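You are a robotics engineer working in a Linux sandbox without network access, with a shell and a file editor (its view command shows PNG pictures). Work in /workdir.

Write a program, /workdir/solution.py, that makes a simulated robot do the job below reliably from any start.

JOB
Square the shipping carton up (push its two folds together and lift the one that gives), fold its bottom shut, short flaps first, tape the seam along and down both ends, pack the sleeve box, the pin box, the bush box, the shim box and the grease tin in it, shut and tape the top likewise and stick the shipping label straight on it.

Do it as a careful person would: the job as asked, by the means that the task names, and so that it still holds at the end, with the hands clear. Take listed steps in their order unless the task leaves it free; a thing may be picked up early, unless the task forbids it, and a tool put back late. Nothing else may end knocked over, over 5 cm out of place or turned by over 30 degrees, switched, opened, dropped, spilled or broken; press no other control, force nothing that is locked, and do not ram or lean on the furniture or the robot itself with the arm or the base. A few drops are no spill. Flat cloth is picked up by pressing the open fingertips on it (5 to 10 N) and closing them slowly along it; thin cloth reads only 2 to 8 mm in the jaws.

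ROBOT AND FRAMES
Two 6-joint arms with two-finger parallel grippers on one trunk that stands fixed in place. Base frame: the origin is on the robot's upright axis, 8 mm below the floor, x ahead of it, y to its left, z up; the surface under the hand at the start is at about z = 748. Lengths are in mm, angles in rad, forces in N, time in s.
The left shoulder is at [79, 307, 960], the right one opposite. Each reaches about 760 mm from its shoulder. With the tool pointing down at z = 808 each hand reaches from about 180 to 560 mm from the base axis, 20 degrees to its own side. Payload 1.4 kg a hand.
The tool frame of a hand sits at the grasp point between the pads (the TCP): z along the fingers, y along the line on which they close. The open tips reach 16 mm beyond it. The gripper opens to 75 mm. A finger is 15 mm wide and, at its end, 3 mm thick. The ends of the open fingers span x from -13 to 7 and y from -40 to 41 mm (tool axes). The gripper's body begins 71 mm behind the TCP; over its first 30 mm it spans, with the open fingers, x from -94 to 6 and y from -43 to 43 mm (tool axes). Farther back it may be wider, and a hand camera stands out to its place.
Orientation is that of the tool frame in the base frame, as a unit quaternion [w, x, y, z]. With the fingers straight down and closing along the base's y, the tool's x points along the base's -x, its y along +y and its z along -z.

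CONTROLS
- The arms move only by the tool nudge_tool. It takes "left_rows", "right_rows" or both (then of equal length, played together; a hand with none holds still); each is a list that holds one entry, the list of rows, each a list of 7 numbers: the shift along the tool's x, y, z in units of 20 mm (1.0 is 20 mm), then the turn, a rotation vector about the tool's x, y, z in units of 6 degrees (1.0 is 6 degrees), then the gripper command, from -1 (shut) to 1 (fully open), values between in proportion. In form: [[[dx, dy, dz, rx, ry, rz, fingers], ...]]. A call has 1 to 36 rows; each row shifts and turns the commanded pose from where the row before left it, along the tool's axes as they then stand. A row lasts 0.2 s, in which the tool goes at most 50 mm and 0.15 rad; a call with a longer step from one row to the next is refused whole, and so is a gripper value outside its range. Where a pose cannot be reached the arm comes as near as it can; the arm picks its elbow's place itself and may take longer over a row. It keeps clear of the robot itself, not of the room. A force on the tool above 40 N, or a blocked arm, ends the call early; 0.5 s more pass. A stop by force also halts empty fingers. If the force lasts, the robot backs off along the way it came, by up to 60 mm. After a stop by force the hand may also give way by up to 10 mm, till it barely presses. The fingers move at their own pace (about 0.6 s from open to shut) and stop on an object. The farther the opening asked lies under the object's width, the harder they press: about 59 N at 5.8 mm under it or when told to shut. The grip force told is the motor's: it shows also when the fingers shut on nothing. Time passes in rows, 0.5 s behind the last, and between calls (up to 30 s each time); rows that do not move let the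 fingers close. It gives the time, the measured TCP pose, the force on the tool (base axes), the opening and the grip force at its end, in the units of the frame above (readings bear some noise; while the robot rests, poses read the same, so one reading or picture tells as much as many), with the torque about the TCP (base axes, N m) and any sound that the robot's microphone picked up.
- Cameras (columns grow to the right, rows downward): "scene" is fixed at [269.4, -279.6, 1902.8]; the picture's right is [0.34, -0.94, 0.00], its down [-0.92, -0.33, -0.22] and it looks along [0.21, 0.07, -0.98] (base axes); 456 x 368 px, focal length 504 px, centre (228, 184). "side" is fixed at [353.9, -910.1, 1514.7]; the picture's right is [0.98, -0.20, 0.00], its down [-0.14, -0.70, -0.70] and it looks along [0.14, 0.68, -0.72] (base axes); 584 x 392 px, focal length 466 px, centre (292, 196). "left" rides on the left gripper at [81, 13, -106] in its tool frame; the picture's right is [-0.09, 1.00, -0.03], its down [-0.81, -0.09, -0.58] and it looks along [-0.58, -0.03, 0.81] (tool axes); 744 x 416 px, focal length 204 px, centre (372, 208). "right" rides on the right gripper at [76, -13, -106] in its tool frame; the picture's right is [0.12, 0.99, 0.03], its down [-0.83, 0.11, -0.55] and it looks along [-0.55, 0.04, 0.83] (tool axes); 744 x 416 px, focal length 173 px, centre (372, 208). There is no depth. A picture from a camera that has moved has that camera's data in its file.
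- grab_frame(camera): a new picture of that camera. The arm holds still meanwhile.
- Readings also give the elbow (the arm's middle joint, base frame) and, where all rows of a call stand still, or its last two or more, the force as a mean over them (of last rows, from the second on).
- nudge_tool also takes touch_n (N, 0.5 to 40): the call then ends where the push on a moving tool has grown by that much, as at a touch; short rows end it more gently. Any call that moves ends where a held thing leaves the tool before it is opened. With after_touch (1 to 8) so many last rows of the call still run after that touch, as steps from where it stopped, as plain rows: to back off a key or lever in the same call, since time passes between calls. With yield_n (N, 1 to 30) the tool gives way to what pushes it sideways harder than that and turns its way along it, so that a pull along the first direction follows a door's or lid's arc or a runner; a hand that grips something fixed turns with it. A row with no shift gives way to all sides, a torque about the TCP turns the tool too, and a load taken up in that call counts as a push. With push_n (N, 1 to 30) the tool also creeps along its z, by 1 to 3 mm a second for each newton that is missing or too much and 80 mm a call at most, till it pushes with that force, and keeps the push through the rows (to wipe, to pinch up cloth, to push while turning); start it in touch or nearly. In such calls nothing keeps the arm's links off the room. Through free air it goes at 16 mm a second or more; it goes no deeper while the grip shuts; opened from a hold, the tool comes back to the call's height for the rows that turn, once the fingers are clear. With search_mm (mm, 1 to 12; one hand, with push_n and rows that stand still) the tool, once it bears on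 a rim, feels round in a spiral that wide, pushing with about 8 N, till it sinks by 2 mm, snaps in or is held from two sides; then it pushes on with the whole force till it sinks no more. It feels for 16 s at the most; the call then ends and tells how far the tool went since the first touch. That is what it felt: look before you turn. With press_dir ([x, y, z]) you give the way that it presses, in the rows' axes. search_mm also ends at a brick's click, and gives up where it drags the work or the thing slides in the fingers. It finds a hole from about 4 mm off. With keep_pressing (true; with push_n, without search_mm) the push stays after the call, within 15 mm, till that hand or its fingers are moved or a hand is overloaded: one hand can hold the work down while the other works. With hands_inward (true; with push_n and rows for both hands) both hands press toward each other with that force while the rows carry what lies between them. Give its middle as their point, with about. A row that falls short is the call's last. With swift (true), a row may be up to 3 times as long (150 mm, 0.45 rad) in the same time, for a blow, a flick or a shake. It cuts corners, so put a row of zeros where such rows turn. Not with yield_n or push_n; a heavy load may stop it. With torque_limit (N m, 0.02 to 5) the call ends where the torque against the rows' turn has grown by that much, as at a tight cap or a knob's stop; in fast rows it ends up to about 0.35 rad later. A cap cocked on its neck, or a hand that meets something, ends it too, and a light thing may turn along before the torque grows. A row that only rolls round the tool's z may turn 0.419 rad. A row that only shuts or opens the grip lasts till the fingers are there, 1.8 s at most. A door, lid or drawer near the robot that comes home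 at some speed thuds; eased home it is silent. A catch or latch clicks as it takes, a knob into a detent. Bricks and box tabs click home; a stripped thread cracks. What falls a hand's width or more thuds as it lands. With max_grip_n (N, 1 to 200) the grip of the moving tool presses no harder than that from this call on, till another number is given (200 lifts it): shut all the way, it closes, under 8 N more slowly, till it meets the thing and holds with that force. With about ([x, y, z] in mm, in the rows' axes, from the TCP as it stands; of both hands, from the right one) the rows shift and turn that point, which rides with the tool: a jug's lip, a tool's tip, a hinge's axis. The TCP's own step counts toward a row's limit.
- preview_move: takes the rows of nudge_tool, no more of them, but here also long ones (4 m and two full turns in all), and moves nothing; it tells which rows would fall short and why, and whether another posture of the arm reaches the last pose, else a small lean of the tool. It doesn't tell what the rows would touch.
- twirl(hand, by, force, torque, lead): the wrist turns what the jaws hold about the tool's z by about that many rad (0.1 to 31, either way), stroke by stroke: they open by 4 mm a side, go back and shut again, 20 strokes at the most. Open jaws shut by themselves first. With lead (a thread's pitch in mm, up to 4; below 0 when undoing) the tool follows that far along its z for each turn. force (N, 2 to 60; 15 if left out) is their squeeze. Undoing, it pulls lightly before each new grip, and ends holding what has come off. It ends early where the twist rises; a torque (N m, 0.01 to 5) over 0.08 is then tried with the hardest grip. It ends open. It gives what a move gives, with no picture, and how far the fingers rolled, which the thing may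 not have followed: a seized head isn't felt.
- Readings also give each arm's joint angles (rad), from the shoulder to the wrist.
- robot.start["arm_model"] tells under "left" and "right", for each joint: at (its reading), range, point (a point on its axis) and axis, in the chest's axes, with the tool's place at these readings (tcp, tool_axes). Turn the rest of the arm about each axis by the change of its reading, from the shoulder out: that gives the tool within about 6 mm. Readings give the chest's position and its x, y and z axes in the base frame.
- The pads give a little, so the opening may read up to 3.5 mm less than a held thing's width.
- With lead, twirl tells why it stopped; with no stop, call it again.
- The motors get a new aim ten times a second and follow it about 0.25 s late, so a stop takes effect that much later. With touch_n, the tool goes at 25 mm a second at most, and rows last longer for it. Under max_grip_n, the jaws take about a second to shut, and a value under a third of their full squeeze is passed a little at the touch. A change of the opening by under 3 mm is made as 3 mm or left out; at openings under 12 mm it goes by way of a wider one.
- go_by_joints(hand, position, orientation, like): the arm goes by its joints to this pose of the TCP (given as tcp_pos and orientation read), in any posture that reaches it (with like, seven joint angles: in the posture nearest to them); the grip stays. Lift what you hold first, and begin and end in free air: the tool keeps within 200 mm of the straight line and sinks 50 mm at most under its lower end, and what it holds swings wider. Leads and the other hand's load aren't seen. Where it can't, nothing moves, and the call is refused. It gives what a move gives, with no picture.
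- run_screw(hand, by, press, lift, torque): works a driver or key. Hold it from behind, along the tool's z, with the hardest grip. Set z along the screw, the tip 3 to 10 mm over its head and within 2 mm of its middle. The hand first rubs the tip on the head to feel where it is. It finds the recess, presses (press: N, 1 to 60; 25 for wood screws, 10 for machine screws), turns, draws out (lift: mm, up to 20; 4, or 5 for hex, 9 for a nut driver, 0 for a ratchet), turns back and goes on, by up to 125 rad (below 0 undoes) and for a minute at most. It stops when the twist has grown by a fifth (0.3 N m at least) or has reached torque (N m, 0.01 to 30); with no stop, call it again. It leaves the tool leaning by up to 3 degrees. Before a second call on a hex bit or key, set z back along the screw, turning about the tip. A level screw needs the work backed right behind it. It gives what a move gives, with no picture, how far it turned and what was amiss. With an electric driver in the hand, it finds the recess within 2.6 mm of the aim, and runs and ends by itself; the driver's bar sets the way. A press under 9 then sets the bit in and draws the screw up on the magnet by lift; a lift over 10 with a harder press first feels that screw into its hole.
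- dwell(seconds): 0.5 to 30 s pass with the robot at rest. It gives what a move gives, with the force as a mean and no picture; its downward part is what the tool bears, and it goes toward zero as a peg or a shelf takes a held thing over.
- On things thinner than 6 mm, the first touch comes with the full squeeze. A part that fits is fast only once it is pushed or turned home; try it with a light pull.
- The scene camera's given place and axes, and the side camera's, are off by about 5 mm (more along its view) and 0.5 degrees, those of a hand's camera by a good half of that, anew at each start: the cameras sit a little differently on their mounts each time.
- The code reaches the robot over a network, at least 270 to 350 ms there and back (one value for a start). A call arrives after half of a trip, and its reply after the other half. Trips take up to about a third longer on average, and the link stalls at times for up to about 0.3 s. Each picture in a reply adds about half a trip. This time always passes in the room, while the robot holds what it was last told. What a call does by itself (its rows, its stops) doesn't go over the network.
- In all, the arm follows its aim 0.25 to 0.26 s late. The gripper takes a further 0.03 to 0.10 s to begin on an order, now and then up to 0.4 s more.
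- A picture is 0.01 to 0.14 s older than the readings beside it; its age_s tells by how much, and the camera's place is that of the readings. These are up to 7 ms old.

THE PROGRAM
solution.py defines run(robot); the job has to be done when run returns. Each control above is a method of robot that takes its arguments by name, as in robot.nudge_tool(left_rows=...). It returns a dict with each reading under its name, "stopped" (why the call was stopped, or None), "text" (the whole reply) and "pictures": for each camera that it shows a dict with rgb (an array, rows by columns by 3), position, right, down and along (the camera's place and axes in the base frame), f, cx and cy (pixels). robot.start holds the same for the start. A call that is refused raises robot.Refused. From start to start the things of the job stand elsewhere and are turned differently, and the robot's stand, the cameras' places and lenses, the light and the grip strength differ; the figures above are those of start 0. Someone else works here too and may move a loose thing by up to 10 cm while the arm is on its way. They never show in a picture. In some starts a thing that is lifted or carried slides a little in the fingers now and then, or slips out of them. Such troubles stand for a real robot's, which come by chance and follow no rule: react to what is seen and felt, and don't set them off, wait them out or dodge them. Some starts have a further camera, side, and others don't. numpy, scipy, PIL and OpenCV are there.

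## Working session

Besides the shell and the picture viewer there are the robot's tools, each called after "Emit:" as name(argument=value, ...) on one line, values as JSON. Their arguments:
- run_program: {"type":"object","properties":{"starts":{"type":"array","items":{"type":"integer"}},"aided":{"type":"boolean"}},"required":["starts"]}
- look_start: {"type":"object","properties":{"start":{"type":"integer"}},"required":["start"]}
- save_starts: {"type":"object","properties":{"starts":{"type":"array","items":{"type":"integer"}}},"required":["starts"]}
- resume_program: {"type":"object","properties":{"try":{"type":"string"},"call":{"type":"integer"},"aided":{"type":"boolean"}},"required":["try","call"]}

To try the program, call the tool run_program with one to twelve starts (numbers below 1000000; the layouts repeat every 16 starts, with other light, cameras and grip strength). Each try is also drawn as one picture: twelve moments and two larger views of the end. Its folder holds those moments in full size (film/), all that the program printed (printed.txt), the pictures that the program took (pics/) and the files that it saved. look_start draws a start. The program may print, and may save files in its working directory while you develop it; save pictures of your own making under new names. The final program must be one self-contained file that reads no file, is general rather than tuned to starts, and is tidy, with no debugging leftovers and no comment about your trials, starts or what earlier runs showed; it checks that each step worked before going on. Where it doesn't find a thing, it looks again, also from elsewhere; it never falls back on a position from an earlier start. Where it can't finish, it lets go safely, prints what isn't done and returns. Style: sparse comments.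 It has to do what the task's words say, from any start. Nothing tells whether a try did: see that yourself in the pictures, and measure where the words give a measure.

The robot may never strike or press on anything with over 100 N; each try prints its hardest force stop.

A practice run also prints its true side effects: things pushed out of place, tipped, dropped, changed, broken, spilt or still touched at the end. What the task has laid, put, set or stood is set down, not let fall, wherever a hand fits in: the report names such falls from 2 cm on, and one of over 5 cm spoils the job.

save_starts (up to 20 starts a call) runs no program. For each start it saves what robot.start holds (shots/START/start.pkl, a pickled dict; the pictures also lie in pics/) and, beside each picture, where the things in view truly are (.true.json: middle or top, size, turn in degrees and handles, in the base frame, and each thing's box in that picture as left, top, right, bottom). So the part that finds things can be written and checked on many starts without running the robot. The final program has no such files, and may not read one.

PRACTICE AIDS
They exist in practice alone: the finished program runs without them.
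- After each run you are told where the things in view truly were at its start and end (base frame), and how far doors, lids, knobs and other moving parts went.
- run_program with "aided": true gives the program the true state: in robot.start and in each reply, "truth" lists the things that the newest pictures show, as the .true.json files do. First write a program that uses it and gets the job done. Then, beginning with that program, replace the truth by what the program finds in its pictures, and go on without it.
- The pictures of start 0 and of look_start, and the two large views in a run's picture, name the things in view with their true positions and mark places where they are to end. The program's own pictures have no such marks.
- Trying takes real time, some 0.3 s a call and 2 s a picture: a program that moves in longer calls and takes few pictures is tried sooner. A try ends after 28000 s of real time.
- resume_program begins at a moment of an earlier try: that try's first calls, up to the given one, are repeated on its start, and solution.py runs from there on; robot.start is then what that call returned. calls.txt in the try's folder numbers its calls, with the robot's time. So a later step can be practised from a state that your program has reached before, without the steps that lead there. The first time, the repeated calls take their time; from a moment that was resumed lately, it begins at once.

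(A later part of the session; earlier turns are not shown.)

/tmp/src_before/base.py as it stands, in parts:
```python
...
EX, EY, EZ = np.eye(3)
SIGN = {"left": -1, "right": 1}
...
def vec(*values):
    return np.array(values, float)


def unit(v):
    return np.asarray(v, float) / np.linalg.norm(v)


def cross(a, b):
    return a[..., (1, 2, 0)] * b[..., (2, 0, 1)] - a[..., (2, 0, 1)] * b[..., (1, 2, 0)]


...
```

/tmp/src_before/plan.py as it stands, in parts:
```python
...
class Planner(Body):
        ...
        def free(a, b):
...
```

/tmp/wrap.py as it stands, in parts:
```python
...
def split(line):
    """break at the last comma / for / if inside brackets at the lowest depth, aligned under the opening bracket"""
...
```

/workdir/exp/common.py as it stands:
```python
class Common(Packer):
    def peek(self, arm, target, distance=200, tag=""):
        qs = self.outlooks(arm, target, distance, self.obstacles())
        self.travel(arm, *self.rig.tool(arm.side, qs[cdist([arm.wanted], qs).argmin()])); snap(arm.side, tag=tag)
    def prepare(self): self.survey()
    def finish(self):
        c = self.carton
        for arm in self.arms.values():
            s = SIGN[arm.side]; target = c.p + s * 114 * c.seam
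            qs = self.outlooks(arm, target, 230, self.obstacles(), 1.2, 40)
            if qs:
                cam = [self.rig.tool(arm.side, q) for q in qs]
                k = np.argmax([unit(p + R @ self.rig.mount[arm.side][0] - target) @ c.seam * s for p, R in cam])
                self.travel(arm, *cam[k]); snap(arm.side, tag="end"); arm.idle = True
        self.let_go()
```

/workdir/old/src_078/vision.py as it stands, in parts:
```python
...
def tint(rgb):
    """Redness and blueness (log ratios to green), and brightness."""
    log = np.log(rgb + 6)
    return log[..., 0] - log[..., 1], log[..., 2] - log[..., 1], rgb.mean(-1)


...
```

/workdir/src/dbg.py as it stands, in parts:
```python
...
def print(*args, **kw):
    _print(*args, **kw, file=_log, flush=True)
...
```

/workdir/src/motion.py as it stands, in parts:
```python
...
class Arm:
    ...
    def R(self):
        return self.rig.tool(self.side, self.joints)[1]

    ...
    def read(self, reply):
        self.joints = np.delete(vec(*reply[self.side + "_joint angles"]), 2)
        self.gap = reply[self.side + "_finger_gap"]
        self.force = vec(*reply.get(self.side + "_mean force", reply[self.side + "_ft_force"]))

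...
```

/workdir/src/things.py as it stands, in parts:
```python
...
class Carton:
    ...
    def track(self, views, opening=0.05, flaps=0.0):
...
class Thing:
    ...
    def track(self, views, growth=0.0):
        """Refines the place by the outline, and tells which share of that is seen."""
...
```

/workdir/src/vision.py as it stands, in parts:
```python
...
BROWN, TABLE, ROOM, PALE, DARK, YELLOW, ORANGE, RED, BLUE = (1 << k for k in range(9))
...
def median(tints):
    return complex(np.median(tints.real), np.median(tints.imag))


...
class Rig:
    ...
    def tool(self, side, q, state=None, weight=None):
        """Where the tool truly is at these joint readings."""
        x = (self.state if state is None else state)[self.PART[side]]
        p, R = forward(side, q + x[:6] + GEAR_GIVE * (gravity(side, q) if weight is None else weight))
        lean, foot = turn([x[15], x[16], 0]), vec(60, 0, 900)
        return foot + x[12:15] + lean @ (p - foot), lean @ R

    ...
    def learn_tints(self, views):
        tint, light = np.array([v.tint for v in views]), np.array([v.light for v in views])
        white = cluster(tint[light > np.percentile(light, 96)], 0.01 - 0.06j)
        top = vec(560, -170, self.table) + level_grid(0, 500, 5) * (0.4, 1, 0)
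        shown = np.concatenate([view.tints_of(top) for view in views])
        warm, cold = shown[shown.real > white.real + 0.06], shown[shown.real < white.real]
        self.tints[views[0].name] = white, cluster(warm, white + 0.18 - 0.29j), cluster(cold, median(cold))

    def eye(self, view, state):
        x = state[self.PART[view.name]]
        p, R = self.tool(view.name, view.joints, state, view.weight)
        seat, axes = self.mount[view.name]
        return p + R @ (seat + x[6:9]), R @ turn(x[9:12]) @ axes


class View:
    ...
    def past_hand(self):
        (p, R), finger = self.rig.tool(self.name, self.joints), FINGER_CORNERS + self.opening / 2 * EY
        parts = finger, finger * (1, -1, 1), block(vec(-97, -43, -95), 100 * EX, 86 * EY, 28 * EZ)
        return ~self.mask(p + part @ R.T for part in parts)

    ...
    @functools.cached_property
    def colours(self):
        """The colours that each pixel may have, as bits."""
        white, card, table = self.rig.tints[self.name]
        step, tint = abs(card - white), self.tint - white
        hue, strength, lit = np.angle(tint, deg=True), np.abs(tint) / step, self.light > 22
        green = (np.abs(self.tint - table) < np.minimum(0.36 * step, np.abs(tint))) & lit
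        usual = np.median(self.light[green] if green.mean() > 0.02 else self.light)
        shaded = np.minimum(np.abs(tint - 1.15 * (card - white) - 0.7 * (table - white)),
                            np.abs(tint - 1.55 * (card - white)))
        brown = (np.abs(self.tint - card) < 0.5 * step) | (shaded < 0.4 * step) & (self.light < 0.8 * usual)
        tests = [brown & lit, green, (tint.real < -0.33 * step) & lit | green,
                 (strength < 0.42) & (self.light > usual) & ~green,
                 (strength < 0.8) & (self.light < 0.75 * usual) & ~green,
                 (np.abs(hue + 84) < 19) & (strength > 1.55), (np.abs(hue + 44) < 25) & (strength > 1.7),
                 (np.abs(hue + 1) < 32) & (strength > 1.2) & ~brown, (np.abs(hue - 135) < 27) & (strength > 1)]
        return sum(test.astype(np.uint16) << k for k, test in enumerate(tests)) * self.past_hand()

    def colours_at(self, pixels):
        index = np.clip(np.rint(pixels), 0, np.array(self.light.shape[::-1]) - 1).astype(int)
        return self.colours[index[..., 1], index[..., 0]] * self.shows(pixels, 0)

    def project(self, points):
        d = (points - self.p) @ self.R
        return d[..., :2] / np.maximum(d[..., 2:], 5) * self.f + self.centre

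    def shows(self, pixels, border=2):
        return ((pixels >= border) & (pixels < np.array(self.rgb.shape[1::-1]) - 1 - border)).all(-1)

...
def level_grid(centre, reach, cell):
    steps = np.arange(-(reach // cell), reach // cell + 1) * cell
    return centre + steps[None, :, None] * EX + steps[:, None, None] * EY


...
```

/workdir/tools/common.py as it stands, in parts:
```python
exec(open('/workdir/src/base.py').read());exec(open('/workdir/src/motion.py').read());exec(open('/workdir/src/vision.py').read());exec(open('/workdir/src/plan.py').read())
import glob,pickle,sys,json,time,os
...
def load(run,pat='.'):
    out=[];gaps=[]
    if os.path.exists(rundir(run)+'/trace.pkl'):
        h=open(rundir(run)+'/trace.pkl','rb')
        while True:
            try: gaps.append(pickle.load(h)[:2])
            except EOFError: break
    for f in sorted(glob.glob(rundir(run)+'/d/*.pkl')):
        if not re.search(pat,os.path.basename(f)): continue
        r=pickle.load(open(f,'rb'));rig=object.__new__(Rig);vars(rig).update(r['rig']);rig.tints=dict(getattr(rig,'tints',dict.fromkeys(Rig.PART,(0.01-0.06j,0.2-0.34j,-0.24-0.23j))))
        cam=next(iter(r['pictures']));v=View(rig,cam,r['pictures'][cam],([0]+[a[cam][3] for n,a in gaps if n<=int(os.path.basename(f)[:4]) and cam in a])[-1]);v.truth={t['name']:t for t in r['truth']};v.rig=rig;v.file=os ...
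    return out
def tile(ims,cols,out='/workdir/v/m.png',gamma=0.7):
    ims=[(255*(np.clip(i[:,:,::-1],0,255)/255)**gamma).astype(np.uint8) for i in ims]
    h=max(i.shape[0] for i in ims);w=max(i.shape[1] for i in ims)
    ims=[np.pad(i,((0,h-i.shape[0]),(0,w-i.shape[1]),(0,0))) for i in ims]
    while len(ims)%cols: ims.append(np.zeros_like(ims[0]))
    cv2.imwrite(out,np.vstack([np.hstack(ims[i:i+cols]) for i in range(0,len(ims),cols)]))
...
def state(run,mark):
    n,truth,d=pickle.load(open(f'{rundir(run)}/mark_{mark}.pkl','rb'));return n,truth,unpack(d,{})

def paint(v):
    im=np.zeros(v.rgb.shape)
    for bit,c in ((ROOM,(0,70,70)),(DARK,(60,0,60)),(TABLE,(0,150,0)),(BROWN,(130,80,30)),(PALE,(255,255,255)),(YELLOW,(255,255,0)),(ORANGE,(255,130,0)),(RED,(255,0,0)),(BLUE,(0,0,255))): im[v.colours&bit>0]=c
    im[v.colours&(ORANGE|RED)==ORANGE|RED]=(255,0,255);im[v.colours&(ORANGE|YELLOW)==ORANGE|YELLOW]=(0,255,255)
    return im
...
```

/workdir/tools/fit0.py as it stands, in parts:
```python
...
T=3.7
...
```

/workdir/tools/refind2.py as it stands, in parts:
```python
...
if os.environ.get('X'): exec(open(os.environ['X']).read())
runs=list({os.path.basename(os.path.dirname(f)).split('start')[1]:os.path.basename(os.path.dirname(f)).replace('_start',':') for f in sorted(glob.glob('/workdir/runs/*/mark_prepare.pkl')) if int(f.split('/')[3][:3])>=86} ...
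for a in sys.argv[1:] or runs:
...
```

```bash
cd /workdir && cut -c1-150 runs/116_start220/log.txt | head -48; ls runs/116_start220/d | tail -18 | tr '\n' ' '; cat > /tmp/a.py <<'E'
exec(open('/workdir/tools/common.py').read())
V=load('116:220')[26:32];ims=[]
for v in V:
    ctr=v.project(vec(403,-51,754)).astype(int);x0=np.clip(ctr[0]-130,0,744-260);y0=np.clip(ctr[1]-90,0,416-180)
    ims+=[cv2.resize(a[y0:y0+180,x0:x0+260].astype(np.uint8),None,fx=1.5,fy=1.5,interpolation=cv2.INTER_NEAREST) for a in (v.rgb,paint(v))]
tile(ims,4);print(V[0].rig.tints)
E
OMP_NUM_THREADS=1 python3 /tmp/a.py
```

```text
  table [ 604.  -353.    -4.6] 0.48 0.76 1.000
  leaflet [ 674.9 -386.5  -94.1] 0.56 0.90 1.000
flat [ 503.6 -275.1 -108.5] 0.91 744.6
stayed 0.86 [-0.5  0.2  0.2]
  table [ 600.2 -361.    -4.6] 0.43 0.68 1.000
  leaflet [ 673.2 -388.1  -94.7] 0.62 0.95 1.000
  label [593.5 -49.9 -94.8] 0.52 0.84 1.000
  guesses [[0.38, 0.17], [0.3, 0.03], [0.27, 0.0], [0.37, 0.49], [0.3, 0.03], [0.33, 0.13]]
  tape gun [ 425.8 -692.4   40. ] 0.37 0.49 1.000
  shim box [516.7  54.8   9.3] 0.53 0.60 1.010
  grease tin [ 622.5 -164.3    1.4] 0.62 0.76 1.028
  sleeve box [392.1 -52.9 148.7] 0.43 0.55 1.051
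  pin box [351.3  73.4  41.7] 0.56 0.59 1.015
  bush box [443.1  39.7  98.9] 0.56 0.67 1.047
== prepare call 53 t 97 
move the sleeve box [  7.   34.5   0.   -0.8 241.3  26.9] 0.81 
  hover 0.14 [9.7 2.  0. ]
MISSED the sleeve box has moved
  sleeve box [392.2 -54.6 149. ] 0.38 0.58 1.041
move the sleeve box [  7.2  44.6   0.1   0.4 241.9  28.4] 0.81 
  hover 0.19 [9.  3.1 0. ]
MISSED the sleeve box has moved
  sleeve box [393.4 -52.9 148.9] 0.39 0.56 1.045
move the sleeve box [ 17.4  29.   -0.   -2.5 259.3 110.9] 0.79 
  hover 0.17 [ 4.4 -0.7  0. ]
MISSED the sleeve box has moved
  sleeve box [393.6 -54.9 -31.2] 0.33 0.51 0.910
move the sleeve box [ 21.8 -11.4  -0.   -0.3 251.7   4.2] 0.8 
  hover 0.11 [-4.1  1.6  0. ]
MISSED the sleeve box has moved
  sleeve box [402.9 -61.  -30.4] 0.33 0.53 0.910
move the sleeve box [  46.5 -172.5   -0.     1.6  243.3   31. ] 0.81 
  hover 0.37 [-7.1  1.   0. ]
  down [-0.9  2.5 -2.6]
MISSED the sleeve box is not between the fingers
  sleeve box [392.9 -52.3 149.4] 0.34 0.48 0.993
FAIL lay_out ['lay_out:2263', 'clear:1401', 'set_aside:1405', 'repeat:1341'] Failure(Missed('the sleeve box is not between the fingers'))
== fail call 109 t 222 
0046_left.pkl 0048_left.pkl 0050_left.pkl 0055_left.pkl 0060_right.pkl 0062_left.pkl 0065_left.pkl 0070_right.pkl 0072_left.pkl 0075_left.pkl 0079_right.pkl 0081_left.pkl 0084_left.pkl 0088_right.pkl 0090_left.pkl 0093_left.pkl 0107_right.pkl 0109_left.pkl {'left': ((0.027051210403442383-0.16143536567687988j), (0.27908802032470703-0.597787618637085j), (-0.22181439399719238-0.38613009452819824j)), 'right': ((0.060613155364990234-0.10961294174194336j), (0.2536320686340332-0.5126862525939941j), (-0.29346776008605957-0.34465742111206055j))}
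```

View /workdir/v/m.png

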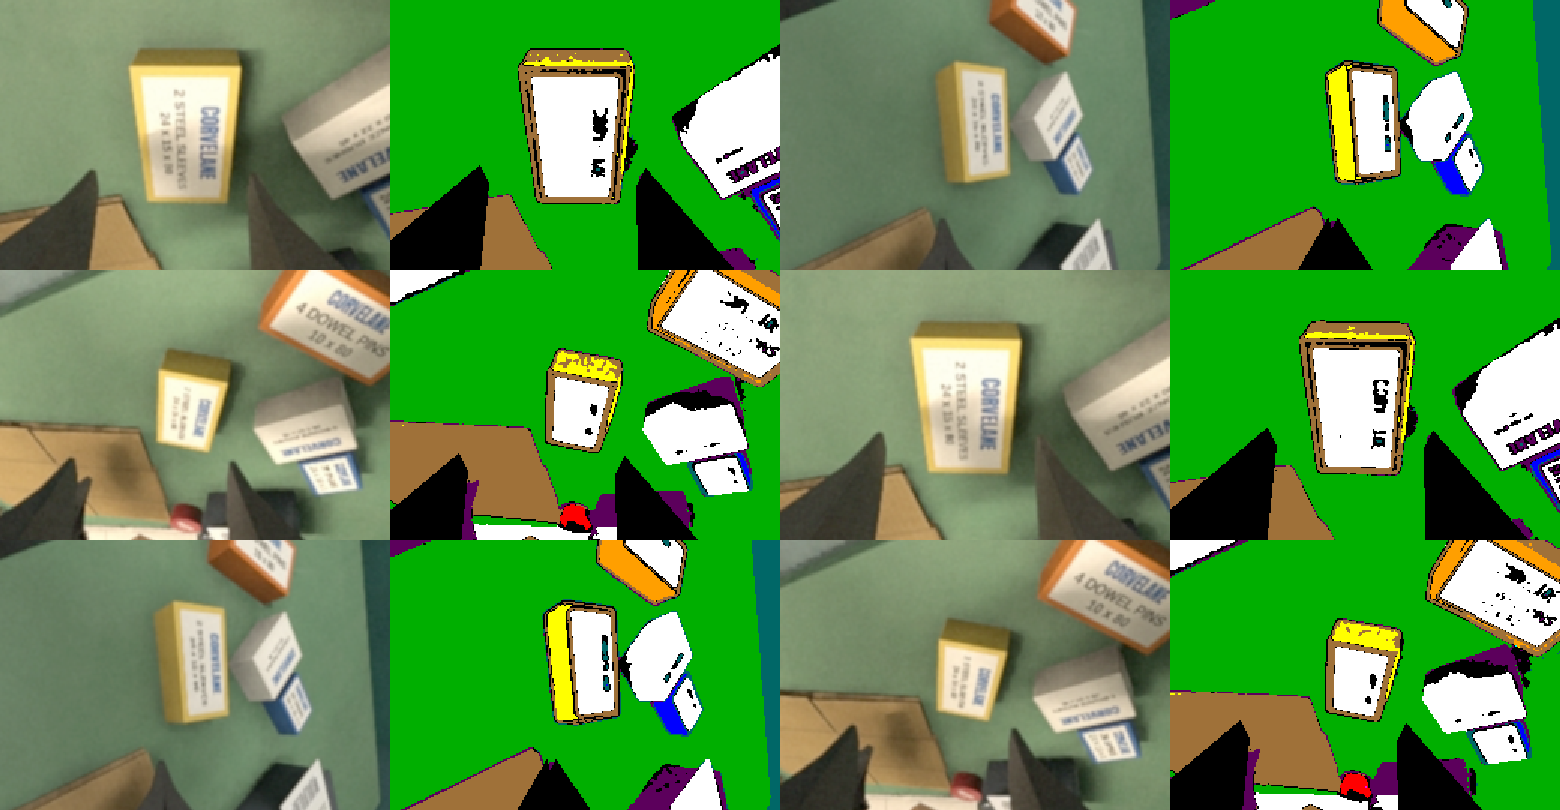

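```bash
cd /workdir && sed -n 50,95p src/vision.py; cat > tools/tintstats.py <<'E'
exec(open('/workdir/tools/common.py').read())
runs={}
for d in sorted(glob.glob('/workdir/runs/*/mark_prepare.pkl')):
    r,s=d.split('/')[-2].split('_start')
    if int(r)>=86 and len(glob.glob(os.path.dirname(d)+'/d/*.pkl'))>=26: runs[s]=f'{int(r)}:{s}'
out={}
for a in list(runs.values())[int(sys.argv[1])::2]:
    try:
        J=state(a,'prepare')[2];V=load(a,'^00[0-4]|^0050')[:26]
        for v in V: v.rig=J.rig;v.p,v.R=J.rig.eye(v,J.rig.state)
        for side in SIGN: J.rig.learn_tints([v for v in V[:6] if v.name==side])
        rec=[]
        for v in V:
            white,card,table=J.rig.tints[v.name];green=v.colours&TABLE>0
            if green.mean()<0.02: continue
            usual=np.median(v.light[green]);free=v.past_hand()
            def add(name,pts):
                px=v.project(np.array(pts));ok=v.shows(px);idx=tuple(np.rint(px[ok]).astype(int).T[::-1]);f=free[idx]
                if f.sum()>0.8*len(pts): rec.append((name,v.name,v.tint[idx][f]-white,v.light[idx][f]/usual,card-white,table-white,v.rgb[idx][f]))
            add('card',level_grid(J.carton.p+6*EZ,60,12).reshape(-1,3))
            for it in J.items[1:4]:
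                L,W,H=it.size;dist=np.linalg.norm(v.p-it.p)
                if dist>420: continue
                t=np.linspace(-.7,.7,12)
                if not it.round: add(it.name[:3]+'top',[it.p+it.R@vec(s*(L/2-2.8),y*W/2,H) for s in (-1,1) for y in t])
                for n,h,w in ((EX,L/2,W/2),(-EX,L/2,W/2),(EY,W/2,L/2),(-EY,W/2,L/2)):
                    if unit(v.p-it.p)@it.R@n>0.45: add(it.name[:3]+'side',[it.p+it.R@(h*n+y*w*(0.3 if it.round else 1)*cross(EZ,n)+H/2*EZ) for y in t])
        out[a]=rec
    except Exception as e: print(a,repr(e))
pickle.dump(out,open(f'/tmp/tints{sys.argv[1]}.pkl','wb'));print(len(out))
E
export OMP_NUM_THREADS=1; python3 tools/tintstats.py 0 & python3 tools/tintstats.py 1; wait
```

```text
        """Where the tool truly is at these joint readings."""
        x = (self.state if state is None else state)[self.PART[side]]
        p, R = forward(side, q + x[:6] + GEAR_GIVE * (gravity(side, q) if weight is None else weight))
        lean, foot = turn([x[15], x[16], 0]), vec(60, 0, 900)
        return foot + x[12:15] + lean @ (p - foot), lean @ R

    def forearm(self, side, q):
        x = self.state[self.PART[side]]
        lean, foot = turn([x[15], x[16], 0]), vec(60, 0, 900)
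        return placed(arm_balls(side, q + x[:6])[7:-1], foot + x[12:15] - lean @ foot, lean)

    def posture(self, side, p, R, exact=True):
        """The joint readings at which the tool truly has this pose."""
        x = self.state[self.PART[side]]
        lean, foot = turn([x[15], x[16], 0]), vec(60, 0, 900)
        q = inverse(side, foot + lean.T @ (p - foot - x[12:15]), lean.T @ R) - x[:6]
        return q - GEAR_GIVE * gravity(side, q) if exact else q

    def learn_tints(self, views):
        tint, light = np.array([v.tint for v in views]), np.array([v.light for v in views])
        white = cluster(tint[light > np.percentile(light, 96)], 0.01 - 0.06j)
        top = vec(560, -170, self.table) + level_grid(0, 500, 5) * (0.4, 1, 0)
        shown = np.concatenate([view.tints_of(top) for view in views])
        warm, cold = shown[shown.real > white.real + 0.06], shown[shown.real < white.real]
        self.tints[views[0].name] = white, cluster(warm, white + 0.18 - 0.29j), cluster(cold, median(cold))

    def eye(self, view, state):
        x = state[self.PART[view.name]]
        p, R = self.tool(view.name, view.joints, state, view.weight)
        seat, axes = self.mount[view.name]
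        return p + R @ (seat + x[6:9]), R @ turn(x[9:12]) @ axes


class View:
    """A picture from a hand's camera."""

    def __init__(self, rig, name, picture, opening):
        self.rig, self.name, self.opening = rig, name, opening
        self.f, self.centre = picture["f"], vec(picture["cx"] - 0.5, picture["cy"] - 0.5)
        self.rgb = cv2.GaussianBlur(np.asarray(picture["rgb"], np.float32), (0, 0), 0.7)
        red, green, blue = np.moveaxis(np.log(self.rgb + 6), 2, 0)
        self.tint, self.light = red - green + 1j * (blue - green), self.rgb.mean(2)
        (seat, axes), (eye, sight) = rig.mount[name], camera_pose(picture)
        R = sight @ axes.T
        self.joints = inverse(name, eye - R @ seat, R)
        self.weight = gravity(name, self.joints)
24
25
```

```bash
cd /workdir && cat > /tmp/a.py <<'E'
import pickle,numpy as np,cv2
D={**pickle.load(open('/tmp/tints0.pkl','rb')),**pickle.load(open('/tmp/tints1.pkl','rb'))}
med=lambda z:np.median(z.real)+1j*np.median(z.imag)
col={'card':(30,80,130),'sletop':(0,220,255),'sleside':(0,160,0),'pintop':(0,130,255),'pinside':(200,0,200),'greside':(0,0,255)}
im=np.full((560,1700,3),255,np.uint8)
def P(k,x,y): return int(k*560+x),int(540-y)
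for k in range(3):
    for h in range(-60,91,30): cv2.line(im,P(k,(h+60)*3.5,0),P(k,(h+60)*3.5,540),(220,220,220));cv2.putText(im,str(h),P(k,(h+60)*3.5,-15),0,.4,(0,0,0))
    for s in range(6): cv2.line(im,P(k,0,s*100),P(k,540,s*100),(220,220,220));cv2.putText(im,str(s*(1,.5,.3)[k])[:3],P(k,0,s*100),0,.4,(0,0,0))
for a,rec in D.items():
    for name in col:
        for cam in ('left','right'):
            R=[r for r in rec if r[0]==name and r[1]==cam]
            if not R: continue
            t=med(np.concatenate([r[2] for r in R]));l=np.median(np.concatenate([r[3] for r in R]));c=R[0][4];z=t/c;h=np.angle(z,deg=True)
            rad=6 if a=='116:220' else 2
            cv2.circle(im,P(0,(h+60)*3.5,abs(z)*100),rad,col[name],-1);cv2.circle(im,P(1,(h+60)*3.5,l*200),rad,col[name],-1)
            cv2.circle(im,P(2,(np.angle(t,deg=True)+120)*3.5,abs(t)*333),rad,col[name],-1)
cv2.imwrite('/workdir/v/m.png',im)
E
python3 /tmp/a.py
```

```text
(no output)
```

View /workdir/v/m.png

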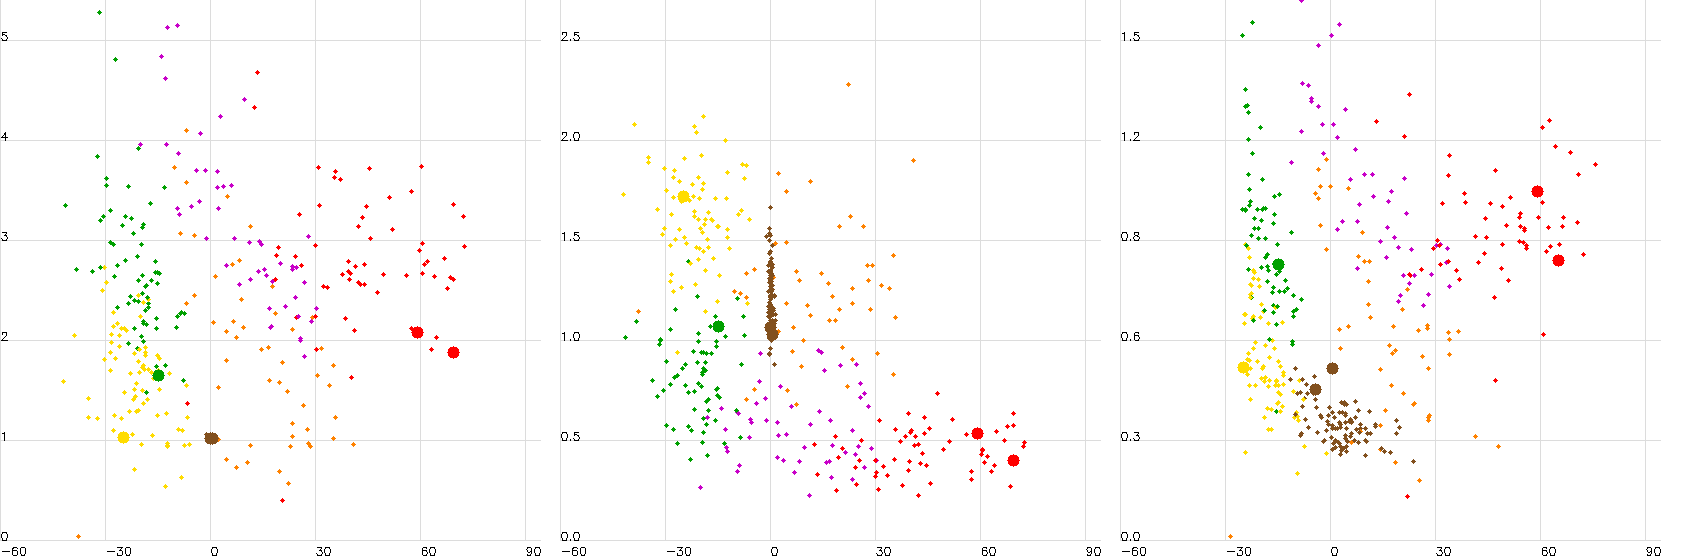

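```bash
cd /workdir && cat tools/refind2.py; cat > tools/hoverbench.py <<'E'
exec(open('/workdir/tools/common.py').read())
src=open('/workdir/src/vision.py').read()
import textwrap
base=textwrap.dedent(src[src.index('    def colours(self):'):src.index('    def colours_at')])
def variant(*subs):
    s=base
    for a,b in subs: assert a in s,a;s=s.replace(a,b)
    g=dict(globals());exec(s,g);return g['colours']
T=('np.abs(tint) / step, self','np.abs(tint) / min(step, 0.18 + step / 2), self')
Y=('(np.abs(hue + 84) < 19) & (strength > 1.55)','(np.abs(hue + 84) < 19) & ((strength > 1.55) | (strength > 0.85) & (self.light > 1.25 * usual) & (np.angle(tint / (card - white)) < -0.2))')
VAR=[(variant(),0),(variant(T,Y),0),(variant(),BROWN),(variant(T,Y),BROWN)]
runs={}
for d in sorted(glob.glob('/workdir/runs/*/mark_prepare.pkl')):
    r,s=d.split('/')[-2].split('_start')
    if int(r)>=86 and len(glob.glob(os.path.dirname(d)+'/d/*.pkl'))>=26: runs[s]=f'{int(r)}:{s}'
out=[]
for a in list(runs.values())[int(sys.argv[1])::2]:
    n,T0,J=state(a,'prepare');V=load(a)
    for v in V: v.rig=J.rig;v.p,v.R=J.rig.eye(v,J.rig.state)
    for side in SIGN: J.rig.learn_tints([v for v in V[:6] if v.name==side])
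    for v in V[26:]:
        for it in J.items:
            t,t0=v.truth.get(it.name),T0.get(it.name)
            tip=J.rig.tool(v.name,v.joints)[0]
            if not t or not t0 or np.linalg.norm(vec(*t['centre'])-t0['centre'])>1.5 or np.linalg.norm(tip-it.p-78*EZ)>25 or v.opening<it.width+10: continue
            row=[]
            for f,sh in VAR:
                v.__dict__['colours']=f(v);g=copy.copy(it);g.shaded=sh;s=g.track([v]);row.append((s,*(g.p-it.p)[:2]))
            out.append((a,v.file,it.name,row))
pickle.dump(out,open(f'/tmp/hov{sys.argv[1]}.pkl','wb'))
E
cat > /tmp/b.py <<'E'
import pickle,numpy as np
np.set_printoptions(precision=2,suppress=True,linewidth=200)
O=pickle.load(open('/tmp/hov0.pkl','rb'))+pickle.load(open('/tmp/hov1.pkl','rb'))
for nm in sorted({o[2] for o in O}):
    A=np.array([o[3] for o in O if o[2]==nm]);d=np.hypot(A[...,1],A[...,2])
    print(nm,len(A),'min',A[...,0].min(0),'p10',np.percentile(A[...,0],10,axis=0),'med',np.median(A[...,0],0),'rms',np.sqrt((d**2).mean(0)),'max',d.max(0))
for o in O:
    A=np.array(o[3])
    if A[:,0].min()<0.33 or np.ptp(A[:,1:],axis=0).max()>3: print(*o[:3],A[:,0],np.hypot(A[:,1],A[:,2]).round(1))
E
export OMP_NUM_THREADS=1; python3 tools/hoverbench.py 0 & python3 tools/hoverbench.py 1; wait; python3 /tmp/b.py
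```

```text
#!/usr/bin/env python3
"""refind2.py k n : relearn tints + find all on calibration pictures; prints least scores and shifts"""
exec(open('/workdir/tools/common.py').read())
if os.environ.get('X'): exec(open(os.environ['X']).read())
runs=list({os.path.basename(os.path.dirname(f)).split('start')[1]:os.path.basename(os.path.dirname(f)).replace('_start',':') for f in sorted(glob.glob('/workdir/runs/*/mark_prepare.pkl')) if int(f.split('/')[3][:3])>=86}.values())+['102:104']
for a in sys.argv[1:] or runs:
    _,T,S=state(a,'prepare' if os.path.exists(rundir(a)+'/mark_prepare.pkl') else 'fail');J=object.__new__(Packer);vars(J).update(vars(S));out=[]
    views=load(a,r'^00[0-5]')[:26]
    for side in SIGN:
        vs=[v for v in views[:6] if v.name==side];vs[0].rig.learn_tints(vs);J.rig.tints[side]=vs[0].rig.tints[side]
    for v in views: v.rig=J.rig;v.p,v.R=J.rig.eye(v,J.rig.state)
    old=[t.p for t in [J.label,J.gun]+J.items if hasattr(t,'p')]
    J.items=goods();J.standing=[J.carton]
    note=lambda *a: out.append([float(x) for x in a[3].split()[:2]]) if a[0]==' ' else 0
    J.find(J.bench,views,reach=1100)
    for it in [J.leaflet,J.label,J.gun]+J.items: J.find(it,views)
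    out=np.array(out)*100
    print(a.split(':')[1],*out[:4].min(0).astype(int),*out[4:].min(0).astype(int),*out.mean(0).astype(int),'d%d'%max([0]+[np.linalg.norm(t.p-o) for t,o in zip([J.label,J.gun]+J.items,old)]),flush=True)
bush box 44 min [0.48 0.48 0.29 0.29] p10 [0.66 0.66 0.49 0.49] med [0.84 0.84 0.84 0.84] rms [2.39 2.39 2.39 2.39] max [4.61 4.61 4.61 4.61]
grease tin 43 min [0.56 0.56 0.66 0.62] p10 [0.68 0.69 0.71 0.71] med [0.85 0.85 0.88 0.88] rms [3.43 3.43 3.45 3.46] max [9.19 9.19 9.11 9.11]
pin box 44 min [0.34 0.35 0.08 0.6 ] p10 [0.56 0.57 0.68 0.68] med [0.84 0.84 0.89 0.89] rms [2.75 2.78 2.82 2.85] max [5.86 5.86 5.86 5.86]
shim box 41 min [0.57 0.57 0.57 0.57] p10 [0.75 0.77 0.75 0.77] med [0.88 0.88 0.88 0.88] rms [2.68 2.68 2.68 2.68] max [5.67 5.67 5.67 5.67]
sleeve box 49 min [0.14 0.44 0.65 0.64] p10 [0.44 0.77 0.81 0.86] med [0.88 0.89 0.93 0.94] rms [3.91 2.81 2.76 2.75] max [10.37  5.98  6.04  6.04]
99:78 0053_left bush box [0.68 0.68 0.31 0.31] [1.  1.  0.6 0.6]
100:82 0054_left pin box [0.39 0.76 0.08 0.66] [2.6 3.5 2.8 3.9]
101:92 0484_right pin box [0.34 0.35 0.61 0.61] [2.8 2.9 3.4 3.4]
104:5011 0076_left sleeve box [0.38 0.44 0.92 0.98] [5.4 0.3 0.3 0.3]
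96:46 0054_left bush box [0.69 0.69 0.29 0.29] [1.6 1.6 2.  2. ]
116:220 0055_left sleeve box [0.14 0.77 0.9  0.96] [9.9 2.5 2.5 2.5]
116:220 0065_left sleeve box [0.3  0.75 0.81 0.9 ] [6.7 3.3 3.3 3.3]
116:220 0075_left sleeve box [0.2  0.76 0.83 0.91] [7.8 3.3 3.5 3.1]
116:220 0084_left sleeve box [0.22 0.85 0.81 0.95] [10.4  1.8  1.6  1.7]
116:220 0093_left sleeve box [0.46 0.89 0.8  0.9 ] [7.8 1.7 2.1 1.8]
```

```bash
cd /workdir && wc -l src/*.py && grep -n "def colours" -A60 src/vision.py
```

```text
   134 src/base.py
   117 src/dbg.py
   249 src/handle.py
   736 src/job.py
    15 src/main.py
   216 src/motion.py
   241 src/plan.py
   165 src/sight.py
   288 src/things.py
   274 src/vision.py
  2435 total
115:    def colours(self):
116-        """The colours that each pixel may have, as bits."""
117-        white, card, table = self.rig.tints[self.name]
118-        step, tint = abs(card - white), self.tint - white
119-        hue, strength, lit = np.angle(tint, deg=True), np.abs(tint) / step, self.light > 22
120-        green = (np.abs(self.tint - table) < np.minimum(0.36 * step, np.abs(tint))) & lit
121-        usual = np.median(self.light[green] if green.mean() > 0.02 else self.light)
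122-        shaded = np.minimum(np.abs(tint - 1.15 * (card - white) - 0.7 * (table - white)),
123-                            np.abs(tint - 1.55 * (card - white)))
124-        brown = (np.abs(self.tint - card) < 0.5 * step) | (shaded < 0.4 * step) & (self.light < 0.8 * usual)
125-        tests = [brown & lit, green, (tint.real < -0.33 * step) & lit | green,
126-                 (strength < 0.42) & (self.light > usual) & ~green,
127-                 (strength < 0.8) & (self.light < 0.75 * usual) & ~green,
128-                 (np.abs(hue + 84) < 19) & (strength > 1.55), (np.abs(hue + 44) < 25) & (strength > 1.7),
129-                 (np.abs(hue + 1) < 32) & (strength > 1.2) & ~brown, (np.abs(hue - 135) < 27) & (strength > 1)]
130-        return sum(test.astype(np.uint16) << k for k, test in enumerate(tests)) * self.past_hand()
131-
132:    def colours_at(self, pixels):
133-        index = np.clip(np.rint(pixels), 0, np.array(self.light.shape[::-1]) - 1).astype(int)
134-        return self.colours[index[..., 1], index[..., 0]] * self.shows(pixels, 0)
135-
136-    def project(self, points):
137-        d = (points - self.p) @ self.R
138-        return d[..., :2] / np.maximum(d[..., 2:], 5) * self.f + self.centre
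139-
140-    def shows(self, pixels, border=2):
141-        return ((pixels >= border) & (pixels < np.array(self.rgb.shape[1::-1]) - 1 - border)).all(-1)
142-
143-    def sample(self, pixels):
144-        pixels = pixels.astype(np.float32)
145-        return cv2.remap(self.rgb, pixels[..., 0], pixels[..., 1], cv2.INTER_LINEAR, borderMode=cv2.BORDER_CONSTANT)
146-
147-
148-def level_grid(centre, reach, cell):
149-    steps = np.arange(-(reach // cell), reach // cell + 1) * cell
150-    return centre + steps[None, :, None] * EX + steps[:, None, None] * EY
151-
152-
153-def evidence(views, points, inside, outside, doubt=1):
154-    """From 1 where the views show these points in one kind of colour, to -1 for the other."""
155-    colours = np.array([view.colours_at(view.project(points)) for view in views])
156-    pro = (colours & inside > 0).sum(0)
157-    contra = doubt * ((colours & outside > 0) & (colours & inside == 0)).sum(0)
158-    return ((pro - contra) / (pro + contra + 0.3)).astype(np.float32)
159-
160-
161-def match(field, grid, bodies, yaws, allowed=True):
162-    """The score, place and yaw at which the bodies' footprint stands out best from a field on a level grid."""
163-    cell = grid[0, 1, 0] - grid[0, 0, 0]
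164-    half = int(max(np.linalg.norm(body[:, :2], axis=1).max() for body in bodies) / cell) + 5
165-    results = []
166-    for yaw in yaws:
167-        inner = np.zeros((2 * half + 1,) * 2, np.uint8)
168-        for body in bodies:
169-            corners = np.rint((body @ turn(yaw * EZ).T)[:, :2] / cell + half)
170-            cv2.fillConvexPoly(inner, cv2.convexHull(corners.astype(np.int32)), 1)
171-        ring = cv2.dilate(inner, np.ones((7, 7), np.uint8)) - inner
172-        scores = cv2.filter2D(field, -1, (2 * inner / inner.sum() - ring / ring.sum()) / 3,
173-                              borderType=cv2.BORDER_CONSTANT)
174-        best = np.unravel_index(np.where(allowed, scores, -1).argmax(), scores.shape)
175-        results.append((scores[best], *grid[best][:2], yaw))
176-    return max(results)
177-
178-
179-def outline(view, bodies, spacing=5):
180-    """Points on the common outline of convex bodies: two corners, the share between them and the normal."""
181-    found, hulls, first = [], [], 0
182-    for body in bodies:
183-        pixels = view.project(body)
184-        depth = (body - view.p) @ view.R[:, 2]
185-        a = cv2.convexHull(pixels.astype(np.float32), returnPoints=False)[:, 0]
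186-        b = np.roll(a, -1)
187-        length = np.linalg.norm(pixels[b] - pixels[a], axis=1) + 1e-9
188-        normals = (pixels[b] - pixels[a])[:, ::-1] * (1, -1) / length[:, None]
189-        hulls.append((normals, (normals * pixels[a]).sum(1)))
190-        for i, j, count, normal in zip(a, b, np.minimum(length / spacing + 0.5, 40).astype(int), normals):
191-            if min(depth[i], depth[j]) > 5:
192-                found += [(first + i, first + j, (k + 0.5) / count, *normal) for k in range(count)]
```

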